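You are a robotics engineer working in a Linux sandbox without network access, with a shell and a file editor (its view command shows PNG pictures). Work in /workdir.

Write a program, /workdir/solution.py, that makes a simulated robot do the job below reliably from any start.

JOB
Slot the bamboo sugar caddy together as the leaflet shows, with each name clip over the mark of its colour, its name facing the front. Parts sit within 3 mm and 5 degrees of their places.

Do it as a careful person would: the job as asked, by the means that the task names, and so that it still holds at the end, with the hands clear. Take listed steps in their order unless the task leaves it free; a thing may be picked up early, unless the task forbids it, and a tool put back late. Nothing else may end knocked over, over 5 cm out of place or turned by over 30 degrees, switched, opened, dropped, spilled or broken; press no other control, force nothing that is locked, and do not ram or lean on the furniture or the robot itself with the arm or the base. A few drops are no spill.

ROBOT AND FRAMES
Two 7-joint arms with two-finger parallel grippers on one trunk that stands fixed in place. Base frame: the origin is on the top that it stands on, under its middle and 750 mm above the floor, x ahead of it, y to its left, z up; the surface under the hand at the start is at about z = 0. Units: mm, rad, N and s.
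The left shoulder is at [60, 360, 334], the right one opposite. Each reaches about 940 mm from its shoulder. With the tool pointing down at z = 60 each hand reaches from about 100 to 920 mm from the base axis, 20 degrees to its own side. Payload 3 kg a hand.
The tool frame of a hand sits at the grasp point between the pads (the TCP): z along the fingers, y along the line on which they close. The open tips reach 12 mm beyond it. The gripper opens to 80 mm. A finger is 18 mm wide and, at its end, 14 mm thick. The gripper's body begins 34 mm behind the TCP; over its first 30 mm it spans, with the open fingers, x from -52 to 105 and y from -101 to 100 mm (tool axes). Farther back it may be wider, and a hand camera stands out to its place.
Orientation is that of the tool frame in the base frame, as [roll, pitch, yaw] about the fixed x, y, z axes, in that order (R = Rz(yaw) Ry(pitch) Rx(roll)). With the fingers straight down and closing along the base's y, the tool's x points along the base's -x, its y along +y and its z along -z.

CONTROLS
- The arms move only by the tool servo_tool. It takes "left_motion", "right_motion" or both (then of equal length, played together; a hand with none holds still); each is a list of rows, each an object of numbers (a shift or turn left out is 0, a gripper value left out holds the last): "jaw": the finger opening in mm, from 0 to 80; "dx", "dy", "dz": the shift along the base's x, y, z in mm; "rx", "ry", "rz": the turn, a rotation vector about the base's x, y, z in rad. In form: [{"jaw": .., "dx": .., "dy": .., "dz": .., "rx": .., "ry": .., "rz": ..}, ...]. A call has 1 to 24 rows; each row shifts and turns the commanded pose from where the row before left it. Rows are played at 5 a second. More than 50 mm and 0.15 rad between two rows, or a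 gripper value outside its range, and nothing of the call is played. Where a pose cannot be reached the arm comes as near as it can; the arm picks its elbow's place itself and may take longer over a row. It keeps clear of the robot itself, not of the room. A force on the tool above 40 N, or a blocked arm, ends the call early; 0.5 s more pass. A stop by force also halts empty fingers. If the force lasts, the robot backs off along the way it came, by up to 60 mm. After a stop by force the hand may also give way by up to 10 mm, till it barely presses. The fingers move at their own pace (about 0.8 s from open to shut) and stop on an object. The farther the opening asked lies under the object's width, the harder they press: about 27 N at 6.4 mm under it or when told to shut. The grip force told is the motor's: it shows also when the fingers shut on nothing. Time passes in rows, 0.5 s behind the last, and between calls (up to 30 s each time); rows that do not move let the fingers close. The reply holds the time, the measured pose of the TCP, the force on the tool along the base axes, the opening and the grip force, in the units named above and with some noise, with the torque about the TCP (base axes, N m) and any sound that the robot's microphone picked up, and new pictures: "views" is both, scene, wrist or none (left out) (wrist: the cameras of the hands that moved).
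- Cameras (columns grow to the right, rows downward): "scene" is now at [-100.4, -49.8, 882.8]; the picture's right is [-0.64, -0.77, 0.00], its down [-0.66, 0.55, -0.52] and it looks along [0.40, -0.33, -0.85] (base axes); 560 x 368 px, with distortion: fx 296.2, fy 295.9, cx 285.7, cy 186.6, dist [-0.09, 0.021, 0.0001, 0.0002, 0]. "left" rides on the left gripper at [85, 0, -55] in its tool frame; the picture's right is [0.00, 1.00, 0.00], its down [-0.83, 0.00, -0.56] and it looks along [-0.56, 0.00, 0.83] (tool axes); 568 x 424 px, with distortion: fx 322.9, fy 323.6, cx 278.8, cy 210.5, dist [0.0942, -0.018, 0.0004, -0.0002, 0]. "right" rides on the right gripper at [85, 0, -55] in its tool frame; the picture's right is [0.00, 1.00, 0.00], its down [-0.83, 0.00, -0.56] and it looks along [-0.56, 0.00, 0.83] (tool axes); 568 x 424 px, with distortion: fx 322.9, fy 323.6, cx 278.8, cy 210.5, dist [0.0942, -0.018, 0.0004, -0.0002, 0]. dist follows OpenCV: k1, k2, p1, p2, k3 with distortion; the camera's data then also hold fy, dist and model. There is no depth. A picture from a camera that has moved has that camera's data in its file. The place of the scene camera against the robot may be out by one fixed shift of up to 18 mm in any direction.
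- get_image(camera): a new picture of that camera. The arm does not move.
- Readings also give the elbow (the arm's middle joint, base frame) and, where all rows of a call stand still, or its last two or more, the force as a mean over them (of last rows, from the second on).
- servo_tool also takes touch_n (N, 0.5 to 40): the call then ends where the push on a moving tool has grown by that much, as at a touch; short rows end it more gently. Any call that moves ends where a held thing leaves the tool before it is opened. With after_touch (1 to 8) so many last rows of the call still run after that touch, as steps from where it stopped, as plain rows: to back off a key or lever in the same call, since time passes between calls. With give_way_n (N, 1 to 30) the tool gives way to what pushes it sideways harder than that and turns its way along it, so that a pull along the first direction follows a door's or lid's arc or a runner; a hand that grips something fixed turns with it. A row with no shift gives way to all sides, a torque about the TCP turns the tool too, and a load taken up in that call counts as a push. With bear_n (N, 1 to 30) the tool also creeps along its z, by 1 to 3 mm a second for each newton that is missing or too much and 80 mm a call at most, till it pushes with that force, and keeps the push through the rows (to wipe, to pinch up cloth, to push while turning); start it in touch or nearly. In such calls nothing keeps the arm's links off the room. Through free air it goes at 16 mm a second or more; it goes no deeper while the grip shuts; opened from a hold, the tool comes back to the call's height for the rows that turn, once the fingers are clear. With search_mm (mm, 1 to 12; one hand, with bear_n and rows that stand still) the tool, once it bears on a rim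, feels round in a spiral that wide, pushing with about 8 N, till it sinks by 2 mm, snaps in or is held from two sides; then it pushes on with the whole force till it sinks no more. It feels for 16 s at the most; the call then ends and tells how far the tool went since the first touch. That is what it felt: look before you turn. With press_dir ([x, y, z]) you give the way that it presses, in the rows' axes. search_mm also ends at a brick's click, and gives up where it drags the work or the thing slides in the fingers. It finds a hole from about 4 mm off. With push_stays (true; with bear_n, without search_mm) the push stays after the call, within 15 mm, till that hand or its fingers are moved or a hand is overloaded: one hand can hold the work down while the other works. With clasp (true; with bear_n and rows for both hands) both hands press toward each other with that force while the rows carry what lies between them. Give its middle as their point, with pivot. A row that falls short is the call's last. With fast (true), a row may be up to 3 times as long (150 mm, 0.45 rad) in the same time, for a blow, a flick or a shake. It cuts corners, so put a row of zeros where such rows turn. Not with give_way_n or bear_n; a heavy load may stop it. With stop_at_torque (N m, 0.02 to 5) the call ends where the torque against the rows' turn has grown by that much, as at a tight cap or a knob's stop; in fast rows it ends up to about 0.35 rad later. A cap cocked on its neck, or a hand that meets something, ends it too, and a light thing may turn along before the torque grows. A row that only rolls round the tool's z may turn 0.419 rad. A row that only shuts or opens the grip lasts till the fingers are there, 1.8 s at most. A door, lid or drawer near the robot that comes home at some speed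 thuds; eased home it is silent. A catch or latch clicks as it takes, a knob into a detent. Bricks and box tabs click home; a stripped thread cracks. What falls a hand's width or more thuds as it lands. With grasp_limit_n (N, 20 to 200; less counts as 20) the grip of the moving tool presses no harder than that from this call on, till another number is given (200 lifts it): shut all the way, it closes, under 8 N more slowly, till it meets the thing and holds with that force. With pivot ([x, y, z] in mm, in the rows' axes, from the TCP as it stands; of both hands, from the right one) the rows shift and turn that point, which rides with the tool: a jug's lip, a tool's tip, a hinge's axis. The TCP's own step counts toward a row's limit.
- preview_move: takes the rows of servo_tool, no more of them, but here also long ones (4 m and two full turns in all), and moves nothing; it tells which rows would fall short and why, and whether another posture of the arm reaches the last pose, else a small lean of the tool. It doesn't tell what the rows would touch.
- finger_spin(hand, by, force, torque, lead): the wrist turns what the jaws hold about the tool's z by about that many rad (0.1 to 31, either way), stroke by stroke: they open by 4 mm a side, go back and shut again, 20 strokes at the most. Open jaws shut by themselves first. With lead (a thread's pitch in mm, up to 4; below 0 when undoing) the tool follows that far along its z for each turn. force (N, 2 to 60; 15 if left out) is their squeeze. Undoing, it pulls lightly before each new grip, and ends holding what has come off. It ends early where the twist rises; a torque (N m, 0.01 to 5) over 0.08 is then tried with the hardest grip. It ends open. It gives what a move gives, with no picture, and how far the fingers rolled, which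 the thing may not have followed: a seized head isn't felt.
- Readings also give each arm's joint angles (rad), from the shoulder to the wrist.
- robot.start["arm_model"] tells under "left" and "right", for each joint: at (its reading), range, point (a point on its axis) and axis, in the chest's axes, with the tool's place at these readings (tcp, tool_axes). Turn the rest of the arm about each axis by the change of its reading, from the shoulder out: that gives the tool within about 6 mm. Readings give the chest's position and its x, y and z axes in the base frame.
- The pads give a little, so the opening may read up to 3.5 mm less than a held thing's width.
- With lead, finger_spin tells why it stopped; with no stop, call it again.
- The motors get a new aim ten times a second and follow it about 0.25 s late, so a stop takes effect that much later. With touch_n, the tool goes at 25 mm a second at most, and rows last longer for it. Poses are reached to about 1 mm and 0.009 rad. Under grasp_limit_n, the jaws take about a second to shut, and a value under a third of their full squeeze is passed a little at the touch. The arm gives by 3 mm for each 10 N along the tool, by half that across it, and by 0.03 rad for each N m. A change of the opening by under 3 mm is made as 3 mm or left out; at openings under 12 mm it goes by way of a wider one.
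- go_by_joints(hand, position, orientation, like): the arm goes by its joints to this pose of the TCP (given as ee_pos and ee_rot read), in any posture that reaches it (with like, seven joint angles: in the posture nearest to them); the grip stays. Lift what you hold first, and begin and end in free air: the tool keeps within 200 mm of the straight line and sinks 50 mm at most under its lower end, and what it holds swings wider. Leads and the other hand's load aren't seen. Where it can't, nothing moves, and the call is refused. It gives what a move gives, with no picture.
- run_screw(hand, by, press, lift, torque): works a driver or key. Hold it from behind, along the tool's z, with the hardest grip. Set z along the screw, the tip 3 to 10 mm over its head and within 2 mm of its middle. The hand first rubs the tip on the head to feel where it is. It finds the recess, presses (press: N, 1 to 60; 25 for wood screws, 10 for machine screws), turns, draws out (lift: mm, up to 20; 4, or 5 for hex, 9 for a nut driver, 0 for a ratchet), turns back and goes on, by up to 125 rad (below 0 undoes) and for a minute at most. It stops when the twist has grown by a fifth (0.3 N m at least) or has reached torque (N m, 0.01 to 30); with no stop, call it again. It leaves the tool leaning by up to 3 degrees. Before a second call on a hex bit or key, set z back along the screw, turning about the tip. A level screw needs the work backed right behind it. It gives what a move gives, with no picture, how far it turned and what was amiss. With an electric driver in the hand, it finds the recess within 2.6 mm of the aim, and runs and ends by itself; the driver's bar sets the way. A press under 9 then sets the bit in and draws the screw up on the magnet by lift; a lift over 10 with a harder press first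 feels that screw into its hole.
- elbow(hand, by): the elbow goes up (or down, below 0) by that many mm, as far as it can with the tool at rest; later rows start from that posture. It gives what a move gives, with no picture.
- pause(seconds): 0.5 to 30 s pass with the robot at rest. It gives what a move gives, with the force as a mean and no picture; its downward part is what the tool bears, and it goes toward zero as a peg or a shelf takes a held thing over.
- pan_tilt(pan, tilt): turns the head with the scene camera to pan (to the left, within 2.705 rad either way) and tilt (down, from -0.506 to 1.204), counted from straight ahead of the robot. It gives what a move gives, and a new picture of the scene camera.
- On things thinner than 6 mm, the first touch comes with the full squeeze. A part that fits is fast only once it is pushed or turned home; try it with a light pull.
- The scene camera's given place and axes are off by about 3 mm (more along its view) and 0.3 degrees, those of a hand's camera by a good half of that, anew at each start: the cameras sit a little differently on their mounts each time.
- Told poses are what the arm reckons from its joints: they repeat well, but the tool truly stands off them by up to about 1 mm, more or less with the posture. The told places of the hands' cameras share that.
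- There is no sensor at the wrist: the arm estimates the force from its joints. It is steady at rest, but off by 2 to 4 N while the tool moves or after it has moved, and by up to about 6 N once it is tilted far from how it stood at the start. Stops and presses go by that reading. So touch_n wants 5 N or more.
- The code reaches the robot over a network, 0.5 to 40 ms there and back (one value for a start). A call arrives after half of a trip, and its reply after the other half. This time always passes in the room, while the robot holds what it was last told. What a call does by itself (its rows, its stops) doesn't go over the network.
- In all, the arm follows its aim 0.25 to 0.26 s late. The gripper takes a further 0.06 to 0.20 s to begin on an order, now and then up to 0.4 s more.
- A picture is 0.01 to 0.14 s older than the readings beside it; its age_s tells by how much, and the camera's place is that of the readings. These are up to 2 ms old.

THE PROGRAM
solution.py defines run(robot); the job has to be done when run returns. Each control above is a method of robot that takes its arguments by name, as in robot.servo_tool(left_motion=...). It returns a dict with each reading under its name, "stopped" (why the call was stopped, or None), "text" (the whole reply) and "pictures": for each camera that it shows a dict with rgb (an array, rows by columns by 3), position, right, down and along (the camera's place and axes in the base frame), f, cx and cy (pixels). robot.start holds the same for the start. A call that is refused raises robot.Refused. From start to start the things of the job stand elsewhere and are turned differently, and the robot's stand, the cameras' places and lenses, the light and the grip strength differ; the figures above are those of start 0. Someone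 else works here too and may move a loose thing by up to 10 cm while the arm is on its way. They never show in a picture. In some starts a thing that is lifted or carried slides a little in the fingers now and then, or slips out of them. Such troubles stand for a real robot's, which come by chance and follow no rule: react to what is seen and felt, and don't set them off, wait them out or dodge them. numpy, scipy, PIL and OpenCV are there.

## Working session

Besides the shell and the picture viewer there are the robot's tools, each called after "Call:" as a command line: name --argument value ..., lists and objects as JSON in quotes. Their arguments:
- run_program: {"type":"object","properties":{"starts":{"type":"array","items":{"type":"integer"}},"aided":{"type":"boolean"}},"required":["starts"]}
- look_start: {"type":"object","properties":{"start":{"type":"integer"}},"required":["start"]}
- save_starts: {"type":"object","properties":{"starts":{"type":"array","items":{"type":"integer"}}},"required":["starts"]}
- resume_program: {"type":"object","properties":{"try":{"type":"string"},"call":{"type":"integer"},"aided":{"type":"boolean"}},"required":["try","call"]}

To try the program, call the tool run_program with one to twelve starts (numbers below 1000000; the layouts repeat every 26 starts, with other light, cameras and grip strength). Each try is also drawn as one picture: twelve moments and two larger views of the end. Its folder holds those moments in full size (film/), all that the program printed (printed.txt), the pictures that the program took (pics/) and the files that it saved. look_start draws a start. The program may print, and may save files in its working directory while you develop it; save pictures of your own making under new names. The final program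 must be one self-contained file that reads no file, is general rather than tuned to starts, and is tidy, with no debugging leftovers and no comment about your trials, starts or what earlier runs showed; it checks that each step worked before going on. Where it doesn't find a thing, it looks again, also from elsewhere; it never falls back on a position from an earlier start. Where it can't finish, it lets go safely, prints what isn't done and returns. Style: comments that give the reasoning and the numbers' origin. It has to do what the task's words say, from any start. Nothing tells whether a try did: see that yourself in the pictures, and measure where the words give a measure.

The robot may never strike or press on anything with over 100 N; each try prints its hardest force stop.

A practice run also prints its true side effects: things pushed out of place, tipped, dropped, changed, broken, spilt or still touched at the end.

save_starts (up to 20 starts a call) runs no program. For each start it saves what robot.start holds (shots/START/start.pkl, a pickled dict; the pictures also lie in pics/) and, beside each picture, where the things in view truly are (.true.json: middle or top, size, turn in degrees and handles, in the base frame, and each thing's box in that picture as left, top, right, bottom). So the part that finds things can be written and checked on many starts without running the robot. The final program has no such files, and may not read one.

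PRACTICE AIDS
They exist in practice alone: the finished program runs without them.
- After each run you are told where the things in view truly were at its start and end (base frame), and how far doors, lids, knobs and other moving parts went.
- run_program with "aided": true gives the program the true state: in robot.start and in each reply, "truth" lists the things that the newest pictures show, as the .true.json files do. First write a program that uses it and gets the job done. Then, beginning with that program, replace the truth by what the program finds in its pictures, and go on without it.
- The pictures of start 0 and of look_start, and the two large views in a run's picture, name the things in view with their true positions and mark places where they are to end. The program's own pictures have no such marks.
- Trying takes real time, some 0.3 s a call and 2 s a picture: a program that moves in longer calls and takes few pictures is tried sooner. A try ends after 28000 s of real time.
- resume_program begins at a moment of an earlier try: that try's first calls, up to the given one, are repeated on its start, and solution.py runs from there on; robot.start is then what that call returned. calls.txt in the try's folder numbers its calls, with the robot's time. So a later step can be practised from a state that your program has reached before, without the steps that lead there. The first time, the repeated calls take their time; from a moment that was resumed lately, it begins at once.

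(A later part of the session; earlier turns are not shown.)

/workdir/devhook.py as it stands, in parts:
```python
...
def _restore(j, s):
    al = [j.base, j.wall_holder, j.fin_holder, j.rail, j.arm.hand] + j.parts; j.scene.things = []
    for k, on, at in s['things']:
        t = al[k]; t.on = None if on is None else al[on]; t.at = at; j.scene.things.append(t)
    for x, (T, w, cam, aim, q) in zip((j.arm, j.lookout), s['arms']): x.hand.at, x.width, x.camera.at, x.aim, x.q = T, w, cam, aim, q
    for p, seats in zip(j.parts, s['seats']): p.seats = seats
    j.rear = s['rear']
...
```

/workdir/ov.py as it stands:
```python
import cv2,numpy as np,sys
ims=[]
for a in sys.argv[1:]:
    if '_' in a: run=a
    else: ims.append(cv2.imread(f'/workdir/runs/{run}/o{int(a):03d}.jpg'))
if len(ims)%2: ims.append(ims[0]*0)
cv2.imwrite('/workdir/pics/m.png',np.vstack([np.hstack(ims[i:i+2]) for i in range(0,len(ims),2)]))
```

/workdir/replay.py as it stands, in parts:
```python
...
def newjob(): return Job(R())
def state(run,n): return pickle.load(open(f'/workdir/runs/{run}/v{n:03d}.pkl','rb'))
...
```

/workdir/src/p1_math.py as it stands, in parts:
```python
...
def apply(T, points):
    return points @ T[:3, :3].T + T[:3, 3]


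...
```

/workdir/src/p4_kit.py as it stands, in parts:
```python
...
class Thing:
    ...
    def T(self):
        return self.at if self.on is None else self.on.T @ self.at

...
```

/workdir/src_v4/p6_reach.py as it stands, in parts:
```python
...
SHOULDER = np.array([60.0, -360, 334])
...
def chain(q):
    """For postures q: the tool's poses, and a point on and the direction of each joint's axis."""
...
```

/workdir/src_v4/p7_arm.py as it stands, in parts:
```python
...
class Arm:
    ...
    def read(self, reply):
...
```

```bash
cd /workdir; awk '/plan header/{f=1} f' runs/023_start76/log.txt | grep -v '^ view' | cut -c1-150 | head -56; grep -c TROUBLE runs/023_*/log.txt | tr '\n' ' '
```

```text
== plan header sign cost 18.3 fuss 8.3 short 0 [30. 0. 51.] lean 32 w 5.0 3.1s
  swing right [392.4 -101.6 235. ] [1.86, -0.01, -1.05, 2.32, -0.4, 1.28, -0.54] dq 0.23 w 14.8
   snap wall holder [0. 1. 0. 0. 0. -0.]
   fit wall holder [-0.3 0. -0.1 0. 0. 0.1] 0.80of368 agr 0.75 [347.2 -130.6 7.9] 0.1 
  move [392.1 -100.6 108.9] err [-0.5 -0.1 0.1] [-0.1 -0.1 0.1] F [0. -0.2 1.4] [-0.02, 0.0, 0.21] w 14.8
   fit wall holder [0.3 0. -0.7 0. 0. 0. ] 0.89of137 agr 0.50 [347.5 -130.6 7.2] 0.0 
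   fit header sign [0. 0. 0. 0. 0. -0.] 0.84of84 
   track header sign [0. 0. 0. 0. 0. -0.] 0.84 [0.84] 
  move [392.5 -100.6 63.2] 7 err [-0.4 -0.1 -0.6] [-0.1 -0.1 0. ] F [-0.4 1.1 1.4] [-0.1, -0.13, 0.22] w 14.8
  grip 0 4.5 F [-0.2 1.1 1.5]
   fit header sign [0. 0.5 0. 0. 0. 0.1] 0.89of44 
  move [392.5 -100.6 91.2] err [-0.1 0.4 -0.8] [-0.1 -0.2 0. ] F [0.3 0.6 0.6] [-0.22, -0.01, -0.09] w 3.8
   STOP touch call 224
  move [392.5 -100.6 63.2] 6 err [0. 0. 23.5] [0. -0.1 -0.1] F [0.6 0.6 1.2] [-0.22, -0.04, 0.0] w 3.8
  grip 15.0 14.8 F [0.7 0.3 0. ]
  TROUBLE it slips from the fingers
  move [392.5 -100.6 199. ] err [-0.5 -0.3 -0.5] [0. 0. 0.] F [-0.5 -0.3 0.3] [-0.14, -0.06, 0.01] w 14.8
== plan header sign cost 18.4 fuss 8.3 short 0 [30. 0. 51.] lean 32 w 5.0 2.9s
  swing right [392.1 -100.5 234.8] [1.98, -0.01, -1.16, 2.32, -0.4, 1.28, -0.54] dq 0.42 w 14.8
   snap wall holder [-1. 0. 0. 0. 0. -0.]
   fit wall holder [0.7 0.3 0.7 0. 0. 0. ] 0.78of368 agr 0.74 [347.2 -130.4 7.8] 0.1 
  move [392.2 -100.3 108.8] err [-0.3 0.2 0.1] [0.1 0. 0. ] F [-1.5 -0.4 2.3] [-0.01, -0.08, 0.26] w 14.8
   fit wall holder [0.4 0. -0.9 0. 0. 0. ] 0.79of137 agr 0.50 [347.6 -130.4 7. ] 0.0 
   fit header sign [0. 0.1 0. 0. 0. 0.1] 0.65of84 
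   track header sign [0. -0.1 0. 0. 0. -0.1] 0.67 [0.67] 
   STOP touch call 232
  move [392.7 -100.3 63. ] 7 err [-1. 0.2 4.9] [0. -0.2 0. ] F [0. -0.9 2.5] [-0.09, 0.0, 0.12] w 14.8
  TROUBLE the fingers met something
  move [391.7 -100.1 199. ] err [0.6 -0.1 0. ] [0.1 0.1 0. ] F [-0.5 0.7 1.3] [-0.18, -0.07, 0.02] w 14.8
== plan header sign cost 18.4 fuss 8.3 short 0 [30. 0. 51.] lean 32 w 5.0 3.1s
  swing right [393. -100.1 234.8] [2.03, -0.01, -1.21, 2.32, -0.4, 1.28, -0.54] dq 0.53 w 14.8
   snap wall holder [-1. 0. 0. 0. 0. 0.]
   fit wall holder [0.8 0.2 1. 0. 0. 0. ] 0.77of370 agr 0.72 [347.5 -130.2 7.9] 0.1 
  move [392.5 -100.1 108.9] err [0.1 -0.1 -0.2] [-0.1 -0.1 -0.1] F [-1.9 0.2 2. ] [-0.03, -0.02, 0.34] w 14.8
   fit wall holder [-0.5 0. 1. 0. 0. 0. ] 0.89of135 agr 0.50 [347. -130.2 9. ] 0.1 
   fit header sign [0. 0. 0. 0. 0. 0.] 0.84of82 
   track header sign [0. 0. 0. 0. 0. 0.] 0.83 [0.83] 
   STOP touch call 239
  move [392. -100.1 65. ] 7 err [1.2 -0.5 2.7] [-0.1 -0.2 -0.1] F [-0.8 -0.7 3.2] [0.12, -0.08, 0.09] w 14.8
  TROUBLE the fingers met something
  move [393.2 -100.6 199. ] err [-0.9 0.1 0.6] [0. 0.1 0. ] F [-0.8 -1. 0.6] [0.0, 0.05, 0.02] w 14.8
== plan header sign cost 18.3 fuss 8.3 short 0 [30. 0. 51.] lean 32 w 5.0 2.9s
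  swing right [392.4 -100.4 234.7] [1.92, -0.01, -1.1, 2.32, -0.4, 1.28, -0.54] dq 0.48 w 14.8
   fit wall holder [0.4 0. -1.2 0. 0. 0. ] 0.80of368 agr 0.76 [347.4 -130.2 7.8] 0.1 
  move [392.4 -100.1 108.8] err [0.4 0.1 0.1] [0.3 0.1 0.1] F [-0.9 0.8 0.9] [-0.27, -0.12, 0.27] w 14.8
   fit wall holder [-0.6 0. 1.2 0. 0. 0. ] 0.89of135 agr 0.50 [346.8 -130.2 9. ] 0.1 
   fit header sign [0. 0. 0. 0. 0. 0.] 0.86of82 
   track header sign [0. 0. 0. 0. 0. 0.] 0.84 [0.84] 
   STOP touch call 246
  move [391.8 -100.1 65. ] 7 err [0.9 0.5 2.9] [0.3 -0.1 0.1] F [-1.5 -1.1 2.2] [0.08, -0.12, 0.26] w 14.8
  TROUBLE the fingers met something
  move [392.7 -99.6 199.1] err [-0.3 -0.7 0.2] [0. 0.2 0. ] F [-0.5 -1.5 1. ] [-0.02, -0.17, -0.05] w 14.8
== plan header sign cost 18.3 fuss 8.3 short 0 [30. 0. 51.] lean 32 w 5.0 3.1s
  swing right [392.1 -100.4 235.1] [1.9, -0.01, -1.08, 2.32, -0.4, 1.28, -0.54] dq 0.5 w 14.8
   snap wall holder [1. 0. 0. 0. 0. 0.]
   fit wall holder [-0.2 -0.2 -1. 0. 0. 0. ] 0.77of368 agr 0.71 [347.6 -130.4 8. ] 0.1 
runs/023_start61/log.txt:0 runs/023_start65/log.txt:0 runs/023_start66/log.txt:1 runs/023_start67/log.txt:0 runs/023_start68/log.txt:1 runs/023_start69/log.txt:2 runs/023_start70/log.txt:0 runs/023_start72/log.txt:0 runs/023_start73/log.txt:2 runs/023_start74/log.txt:0 runs/023_start75/log.txt:0 runs/023_start76/log.txt:7 
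```

```bash
cd /workdir; grep -h TROUBLE runs/023_start{66,68,69,73}/log.txt; n=$(awk '/plan header/{f=1} f && /^ view/{print $2}' runs/023_start76/log.txt | head -6 | tr '\n' ' '); echo $n; set -- $n; python3 ov.py 023_start76 $1 $3 $4 $5
```

```text
  TROUBLE it slips from the fingers
  TROUBLE it slips from the fingers
  TROUBLE it slips from the fingers
  TROUBLE it slips from the fingers
  TROUBLE it slips from the fingers
  TROUBLE it slips from the fingers
67 68 69 70 71 72
```

View /workdir/pics/m.png

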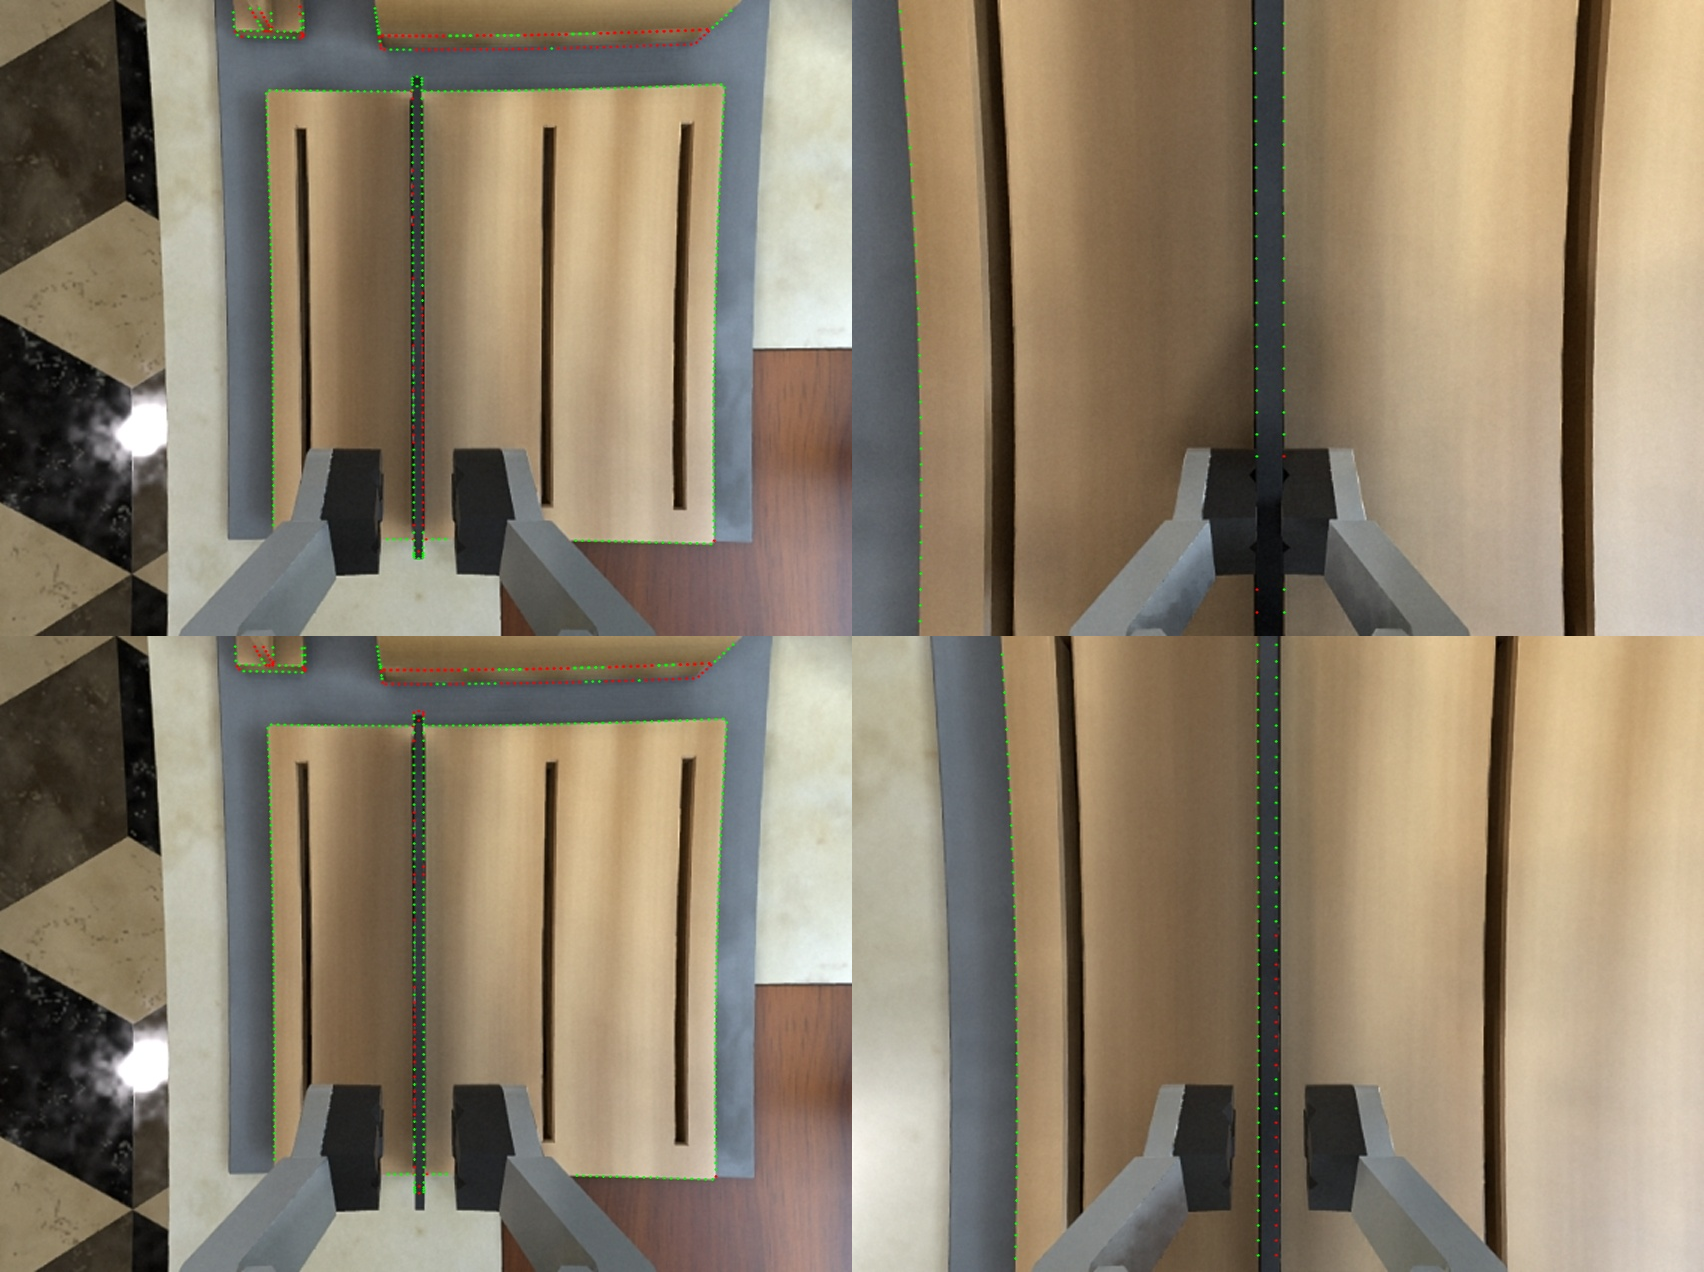

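```bash
cd /workdir; for r in 66 68 69 73; do echo "## $r"; grep -B8 'TROUBLE it slips' runs/023_start$r/log.txt | grep -E 'grip 0|fit (fin [0-9]|name|head|.* wall)|move|STOP' | sed 's/ F .*\] w/ w/' | cut -c1-110; done
python3 - <<'E'
import re,glob
for f in sorted(glob.glob('runs/023*/log.txt')):
    L=open(f).read().split('\n'); out=[]; held=False
    for l in L:
        if l.startswith('  grip 0'): held=True
        elif l.startswith('  grip'): held=False
        m=re.match(r'   track (.*?) \[(.*?)\] (\S+) (\[.*?\])',l)
        if m and held:
            v=list(map(float,m.group(2).split()))
            if abs(v[2])>3 or abs(v[4])>2: out.append(f"{m.group(1)[:8]} x{v[0]} z{v[2]} r{v[4]}")
    print(f.split('/')[1],'; '.join(out), 'ENTER False x%d'%sum('ENTER False' in l for l in L))
E
```

```text
## 66
  move [542.5 -429.5 45. ] 7 err [0.2 -0.3 0.7] [0.1 -0.1 0.1] w 21.1
  grip 0 11.2 F [-1.8 0.6 0.5]
   fit name clip [0. -0.1 0. 0. 0. 0.1] 0.72of75 
  move [542.5 -429.5 73. ] err [0.6 -0.5 0.4] [0.1 -0.1 0.1] w 10.9
   STOP touch call 292
  move [542.5 -429.5 45. ] 6 err [0.8 -0.1 4.2] [0.1 0. 0.1] w 10.9
## 68
  move [378.9 -168.3 79.8] 7 err [0. -0.4 -0.1] [0. 0.2 0.2] w 14.7
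  grip 0 4.8 F [0.1 -1.3 1.5]
   fit middle cross wall [0. -0.2 0. 0. 0. -0.1] 0.89of48 
  move [378.9 -168.3 107.8] err [-0.3 -0.3 -0.6] [-0.1 0.2 0.2] w 4.5
   STOP touch call 160
  move [378.9 -168.3 79.8] 6 err [-0.1 -0.3 16.3] [-0.1 0.2 0.2] w 4.5
## 69
  move [387.3 -764.9 93. ] 7 err [-0.2 0.4 -0.2] [0. 0.2 -0.1] w 14.8
  grip 0 4.7 F [1. 0.4 0.9]
   fit fin 2 [0. 0.5 0. 0. 0. 0. ] 0.76of44 
  move [387.3 -764.9 121. ] err [-0.3 0.3 -0.2] [0. 0.2 -0.2] w 4.5
   STOP touch call 61
  move [387.3 -764.9 93. ] 6 err [0. 0.1 12.2] [0.1 0.2 -0.1] w 4.5
  move [365.8 -205. 80.1] 7 err [-0.2 -0.1 -0.1] [0. 0. 0.] w 14.8
  grip 0 4.9 F [0.6 -0.4 -0.6]
   fit middle cross wall [0. -0.1 0. 0. 0. -0.1] 0.86of46 
  move [365.8 -205. 108.1] err [0.2 0. 0. ] [0. 0. 0.] w 4.1
   STOP touch call 171
  move [365.8 -205. 80.1] 6 err [0.3 0. 20.2] [0. 0. 0.1] w 4.1
## 73
  move [316.2 -136.6 79.7] 7 err [0.5 -0.5 0.5] [-0.1 -0.3 0. ] w 14.7
  grip 0 4.5 F [-1.2 -1.6 0.6]
   fit middle cross wall [0. -0.4 0. 0. 0. 0. ] 0.93of48 
   STOP stopped in row 7 (right hand): the held thing left the tool; the commanded pose is now the measured on
  move [316.2 -136.6 107.7] err [0.1 -0.4 0.2] [-0.1 -0.3 0. ] w 0.0
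  move [316.1 -136.6 79.9] 7 err [0.4 0.3 0.2] [-0.3 -0.1 -0.1] w 15.0
  grip 0 4.5 F [-1.1 -0.2 1.7]
   fit middle cross wall [0. -0.1 0. 0. 0. 0.1] 0.92of50 
  move [316.1 -136.6 107.9] err [-0.3 0. -0.5] [0.2 0.2 -0.1] w 3.8
   STOP touch call 170
  move [316.1 -136.6 79.9] 6 err [-0.3 0. 27.5] [0. 0.3 0. ] w 3.8
023_start61  ENTER False x0
023_start65 high cro x7.4 z-2.5 r-4.3 ENTER False x1
023_start66  ENTER False x0
023_start67 header s x-0.1 z2.6 r2.8 ENTER False x0
023_start68  ENTER False x0
023_start69  ENTER False x0
023_start70 name cli x0.6 z-7.1 r-1.8 ENTER False x0
023_start72  ENTER False x0
023_start73 middle c x5.0 z7.4 r-3.3; name cli x0.7 z-5.0 r0.3 ENTER False x0
023_start74  ENTER False x0
023_start75  ENTER False x0
023_start76  ENTER False x0
```

```bash
cd /workdir; awk '/plan high/{f=1} /plan middle/{f=0} f' runs/023_start65/log.txt | grep -v -E '^ view|camera|holder' | cut -c1-150 | head -60
```

```text
== plan high cross wall cost 11.7 fuss 7.2 short 8 [29. 0. 97.] lean 32 w 5.0 2.2s
  swing right [207.3 -184. 280.3] [2.07, -1.0, -0.88, 2.72, -0.65, 1.84, 0.15] dq 0.08 w 14.5
  move [207.4 -185. 154.1] err [0.2 -0.3 0.2] [-0.1 0. 0.2] F [0.4 -0.8 1.9] [0.12, -0.04, 0.16] w 14.5
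   fit high cross wall [0. 0. 0. 0. 0. -0.1] 0.89of82 
   track high cross wall [0. 0. 0. 0. 0. -0.] 0.88 [0.88] 
  move [207.9 -184.7 109.3] 7 err [0.5 -0.1 -0.2] [0. 0. 0.2] F [0.3 1.3 2.7] [0.01, -0.03, 0.2] w 14.5
  grip 0 4.6 F [0.4 1.4 2.7]
   fit high cross wall [0. -0.3 0. 0. 0. 0. ] 0.95of46 
  move [207.9 -184.7 137.3] err [0.6 -0.2 -0.1] [-0.1 0. 0.2] F [0.7 1. 1.7] [0.13, 0.03, -0.04] w 4.6
  move [207.9 -184.7 384. ] err [0.6 -0.4 -0.3] [-0.1 0. 0.1] F [0.7 0.5 1. ] [-0.06, -0.07, -0.08] w 4.6
  swing right [277. -88. 603.6] [1.99, -0.36, -0.65, 1.62, -0.49, 2.34, 0.05] dq 0.07 w 4.6
  swing right [370. -621.8 516.4] [-1.98, -0.34, 0.84, 1.82, 0.63, 2.1, -0.09] dq 0.11 w 4.6
  swing right [216.4 -532.5 280.5] [-1.98, -0.94, 0.84, 2.72, 0.63, 1.8, -0.09] dq 0.05 w 4.6
  swing left [530.3 -290.7 337.3] [0.75, 0.66, 0.19, 1.23, 0.32, 0.91, -2.05] dq 0.01 w 79.9
   snap caddy base [-1. 0. 0. 0. 0. -0.]
   fit caddy base [0.6 -0.1 -0.5 0. 0. 0.1] 0.67of882 agr 0.65 [297.8 -502.4 7.3] 0.9 
   fit high cross wall [0. -0.2 0. 0. 0. 0. ] 0.94of46 
   track high cross wall [-1.4 -0.1 1.2 -0.1 0. 0. ] 0.68 [0.88, 0.65] 
  move [216.3 -536. 262.8] err [-0.5 0.3 -0.1] [0. 0. -0.2] F [-2.8 1.4 1.2] [-0.01, -0.13, 0.21] w 4.6
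   fit caddy base [0.2 0. 0. 0. 0. 0. ] 0.68of873 agr 0.66 [298. -502.4 7.3] 0.8 
   fit high cross wall [0. 0.1 0. 0. 0. 0. ] 0.89of44 
   track high cross wall [0. -0.1 0.4 -0.1 0. 0. ] 0.64 [0.86, 0.61] 
  move [216.3 -535.9 259.5] err [0.3 -0.5 -0.1] [0. 0.1 -0.1] F [-2.5 1.5 1.3] [0.04, -0.07, 0.27] w 4.6
  move [216.3 -535.9 251.5] 15 err [-0.1 -0.2 0. ] [0. 0.1 -0.1] F [-2.7 2. 0.4] [0.0, -0.23, 0.14] w 4.6
  move [216.4 -538.3 251.5] 15 err [0.1 0.2 -0.1] [0. 0.1 -0.1] F [-2.9 2.4 0.4] [-0.03, -0.16, 0.14] w 4.6
  move [216.3 -535. 247.6] 15 err [-0.1 -0.1 0.2] [0.1 -0.1 -0.1] F [-2.2 1.2 0.5] [0.07, -0.27, 0.12] w 4.6
  move [216.3 -533.8 245.6] 15 err [0.2 -0.1 -0.2] [0.2 -0.1 -0.1] F [-2. 1. 0.1] [0.13, -0.26, 0.14] w 4.6
   track high cross wall [0.5 -0.6 0. 0. 0. 0. ] 0.59 [0.59] 
   STOP touch call 143
  move [216.3 -533.8 126.6] 15 err [0.1 1.6 98.6] [0.3 -0.3 -0.1] F [-0.8 7.2 5.2] [0.16, 0.03, 0.24] w 4.6
   STOP touch call 144
  move [216.3 -533.8 126.6] 15 err [-0.1 0. 97.3] [0.3 -0.7 -0.2] F [-0.3 2.4 3.8] [-0.08, 0.02, 0.21] w 4.6
   STOP touch call 145
  move [216.3 -533.8 126.6] 15 err [-0.3 -0.7 95.5] [0.5 -1.9 -0.1] F [-0.9 1.5 2. ] [-0.14, 0.07, 0.13] w 4.6
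   STOP touch call 146
  move [216.3 -533.8 126.6] 15 err [-0.2 -0.9 94.2] [0.4 -2.9 -0.2] F [-0.4 2.1 5. ] [-0.2, 0.06, 0.28] w 4.6
   STOP touch call 147
  move [216.3 -533.8 126.6] 15 err [0.1 -1.5 93.4] [0.5 -3.6 -0.1] F [-2. 0.9 2. ] [0.01, -0.06, 0.15] w 4.6
   STOP touch call 148
  move [216.3 -533.8 126.6] 15 err [0.6 -1.7 92.8] [0.6 -4.1 -0.2] F [-2.2 -0.9 3.6] [0.08, -0.03, 0.19] w 4.6
  ENTER False
  move [216.9 -535.5 275.5] err [-0.7 0.4 -1.9] [-0.1 1. -0.1] F [-0.7 -0.2 0.2] [0.3, 0.02, 0.08] w 4.6
   snap caddy base [-2. -1. 0. 0. 0. 0.8]
   fit caddy base [0.4 -0.1 0. 0. 0. 0.1] 0.68of951 agr 0.65 [296.4 -503.6 7.3] 1.7 
   fit high cross wall [0. 0.3 0. 0. 0. 0. ] 0.75of46 
   track high cross wall [7.4 0. -2.5 0. -4.3 0. ] 0.53 [0.87, 0.55] 
  move [215. -538.3 262.9] err [-0.7 0.4 -1.2] [-0.4 0.8 0.1] F [-1.6 0.5 -0.6] [0.31, -0.04, 0.24] w 4.6
   fit caddy base [-0.1 0. 0.1 0. 0. 0. ] 0.69of851 agr 0.67 [296.3 -503.6 7.4] 1.7 
   fit high cross wall [0. -0.1 0. 0. 0. 0.1] 0.85of48 
   track high cross wall [0.4 -0.1 0.6 0. -0.4 -0.1] 0.62 [0.83, 0.59] 
  move [215.1 -538.4 259.2] err [-0.7 0.3 -1.4] [-0.1 1.1 0.2] F [-2. 0.9 -0.3] [0.17, -0.02, 0.07] w 4.6
  move [215.1 -538.4 251.2] 15 err [-0.6 0.7 -1.1] [-0.1 1. 0.2] F [-1.9 0.5 0.1] [0.17, -0.08, 0.25] w 4.6
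  move [215.1 -540.8 251.2] 15 err [-0.2 0.2 -1.3] [-0.1 1.1 0.2] F [-1.6 0.7 -0.5] [0.22, 0.09, 0.17] w 4.6
  move [215. -537.5 247.4] 15 err [0.1 0.1 -1.8] [-0.1 1.2 0.2] F [-1. 1.1 -0.4] [0.15, -0.06, 0.18] w 4.6
  move [215. -536.3 245.4] 15 err [-0.3 0.7 -1.5] [-0.1 1.2 0.2] F [-1.4 1.1 -0.5] [0.11, -0.1, 0.21] w 4.6
   track high cross wall [0.6 -0.6 -0.2 0. 0. -0.1] 0.59 [0.59] 
   STOP touch call 162
  move [215. -536.3 126.4] 15 err [0.3 0.3 3.1] [-0.1 0. 0.1] F [-0.6 0.1 0.6] [0.14, 0.05, 0.22] w 4.6
  move [215. -536.3 126.4] 15 err [0.3 0.1 1.1] [0. -0.7 -0.1] F [-1.3 4.5 5.9] [-0.39, -0.07, 0.26] w 4.6
  ENTER True
```

```bash
cd /workdir; cat > t_own.py <<'E'
exec(open('replay.py').read())
import re
def drum(q,P):
    tool,pts,ax=chain(q); p=apply(tool,P)-SHOULDER; a=p@ax[1]; r=norm(p-a[:,None]*ax[1],axis=1)
    d=np.hypot(np.maximum(np.abs(a)-110,0),np.maximum(r-37,0))-20
    u=pts[3]-SHOULDER; t=np.clip(p@u/(u@u),0,1); d2=norm(p-t[:,None]*u,axis=1)-62
    balls=np.min([norm(p-k*ax[1],axis=1) for k in(-70,70)])-60
    return d.min(),d2.min(),balls
def lift(q,dz):
    out=[]
    for _ in range(int(dz/5)):
        tool,pts,ax=chain(q); J=np.concatenate([np.cross(ax,tool[:3,3]-pts),ax],1).T
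        q=q+np.linalg.pinv(J)[:,2]*5; out.append(q)
    return out
for d in sorted(sum([glob.glob(f'runs/{r}_*') for r in sys.argv[1:]],[])):
    r=d.split('/')[1]; L=open(d+'/log.txt').read().split('\n'); j=newjob()
    i=next((k for k,l in enumerate(L) if l.startswith('== plan high')),None)
    if i is None: continue
    g=next(k for k in range(i,len(L)) if L[k].startswith('  grip 0')); n=int(L[g+1].split()[1])
    _restore(j,state(r,n)); w=j.walls[0]; P=apply(w.at,w.shape.points); q=j.arm.q
    e=next(k for k in range(g,len(L)) if 'swing left' in L[k] or 'TROUBLE' in L[k] or 'ENTER' in L[k])
    tops=[float(re.findall(r'[-\d.]+',l)[2]) for l in L[g:e] if l.startswith('  move')]
    path=lift(q,max(tops[:2])-j.arm.hand.T[2,3]); a=np.min([drum(x,P) for x in path],0)
    qs=[path[-1]]+[np.array(eval(re.findall(r'\[.*?\]',l)[1])) for l in L[g:e] if l.startswith('  swing right')]
    b=np.min([drum(x,P) for u,v in zip(qs,qs[1:]) for x in np.linspace(u,v,30)],0) if len(qs)>1 else a*0
    if min(a.min(),b.min())<45: print(r,'x',round(w.T[0,3]),'rise to',max(tops[:2]),a.round(),'swings',b.round(),'end',np.round(drum(qs[-1],P)))
E
python3 t_own.py 016 018 021 023
```

```text
016_start36 x 227 rise to 384.2 [ 82. 115.  85.] swings [39. 99. 51.] end [ 41. 103.  54.]
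018_start29 x 239 rise to 384.8 [112. 144. 116.] swings [33. 97. 47.] end [ 43. 102.  55.]
018_start46 x 248 rise to 384.7 [127. 159. 131.] swings [ 33. 100.  41.] end [ 64. 131.  74.]
018_start47 x 235 rise to 385.5 [ 93. 124.  95.] swings [ 43. 100.  55.] end [ 44. 107.  57.]
018_start48 x 248 rise to 385.5 [142. 149. 139.] swings [32. 95. 37.] end [ 56. 123.  67.]
018_start50 x 231 rise to 384.3 [104. 140. 109.] swings [ 35. 100.  50.] end [ 44. 107.  56.]
021_start52 x 201 rise to 385.0 [ 0. 57. 11.] swings [ 0. 57. 12.] end [17. 85. 32.]
021_start58 x 251 rise to 133.0 [185. 216. 190.] swings [0. 0. 0.] end [185. 216. 190.]
021_start62 x 229 rise to 384.7 [ 79. 116.  83.] swings [ 41. 101.  53.] end [ 43. 106.  56.]
021_start63 x 235 rise to 362.7 [126. 160. 131.] swings [0. 0. 0.] end [126. 160. 131.]
023_start65 x 208 rise to 384.0 [17. 75. 23.] swings [17. 75. 23.] end [ 27. 100.  41.]
023_start67 x 224 rise to 379.4 [120. 139. 119.] swings [38. 80. 51.] end [38. 96. 51.]
023_start72 x 247 rise to 384.1 [128. 159. 132.] swings [ 34. 100.  42.] end [ 64. 130.  74.]
023_start73 x 235 rise to 384.7 [103. 125. 102.] swings [ 43. 100.  54.] end [ 43. 106.  56.]
023_start74 x 248 rise to 384.8 [142. 149. 139.] swings [32. 95. 37.] end [ 56. 122.  67.]
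023_start76 x 232 rise to 384.7 [115. 142. 117.] swings [17. 82. 25.] end [ 45. 108.  57.]
```

```bash
cd /workdir; cp -r src src_v5; python3 - <<'E'
import re,glob
for f in sorted(glob.glob('runs/0[12]*/log.txt')):
    if f.split('/')[1][:3] not in('016','017','018','021','023'): continue
    L=open(f).read().split('\n'); seq=[]
    for i,l in enumerate(L):
        m=re.match(r'  move \[(.*?)\] 15 err \[(.*?)\]',l)
        if m and ('STOP' in L[i-1] or seq): 
            seq.append(float(m.group(2).split()[2]))
            if 'STOP' in L[i-1]: continue
        if 'STOP' in l: continue
        if len(seq)>2 or (len(seq)==2 and seq[0]>6): print(f.split('/')[1],seq)
        seq=[]
E
sed -n 1,40p t_plan.py | cut -c1-170
```

```text
018_start64 [12.2, 3.7, 3.5]
021_start52 [4.8, 3.8, 2.2]
021_start54 [12.0, 3.1]
023_start65 [98.6, 97.3, 95.5, 94.2, 93.4, 92.8]
023_start66 [17.6, 3.1, 3.0]
023_start68 [11.7, 3.3, 3.2]
import sys
args=sys.argv[1:]; sys.argv=sys.argv[:1]
src=open('/workdir/t_reach.py').read(); exec(src[:src.index("if __name__")])
for s in map(int,args):
    j=setup(s); out=[]; t0=time.time()
    got=[]
    j.lookout.swing=lambda q:(got.append(q),setattr(j.lookout,'q',q)); j.lookout.rest=lambda:None
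    for p in j.parts:
        try: pl=j.plan(p)
        except Trouble as e: out.append(p.name[:3]+' NONE'); p.on,p.at=j.base,p.seats[0]; continue
        g=pl.grip.at; lean=math.degrees(math.asin(g[2,0]))
        j.arm.q=pl.place
        try:
            j.post_lookout(j.base.T@pl.seat); T=MIRROR@chain(got[-1])[0]@MIRROR; e=apply(T,EYE)-j.base.T[:3,3]; lo=f'{math.degrees(math.atan2(e[1],e[0])):.0f}/{norm(e[:2]
        except Trouble: lo='NOLOOK'
        out.append(f"{p.name[:3]} c{pl.cost:.0f} {'END' if pl.grip.width>20 else ''}x{abs(g[0,3]):.0f} d{p.bounds[1,2]-g[2,3]:.0f} l{lean:.0f} s{pl.short} L{lo}")
        p.on,p.at=j.base,pl.seat
    print(s,f'{time.time()-t0:.0f}s',' | '.join(out),flush=True)
```

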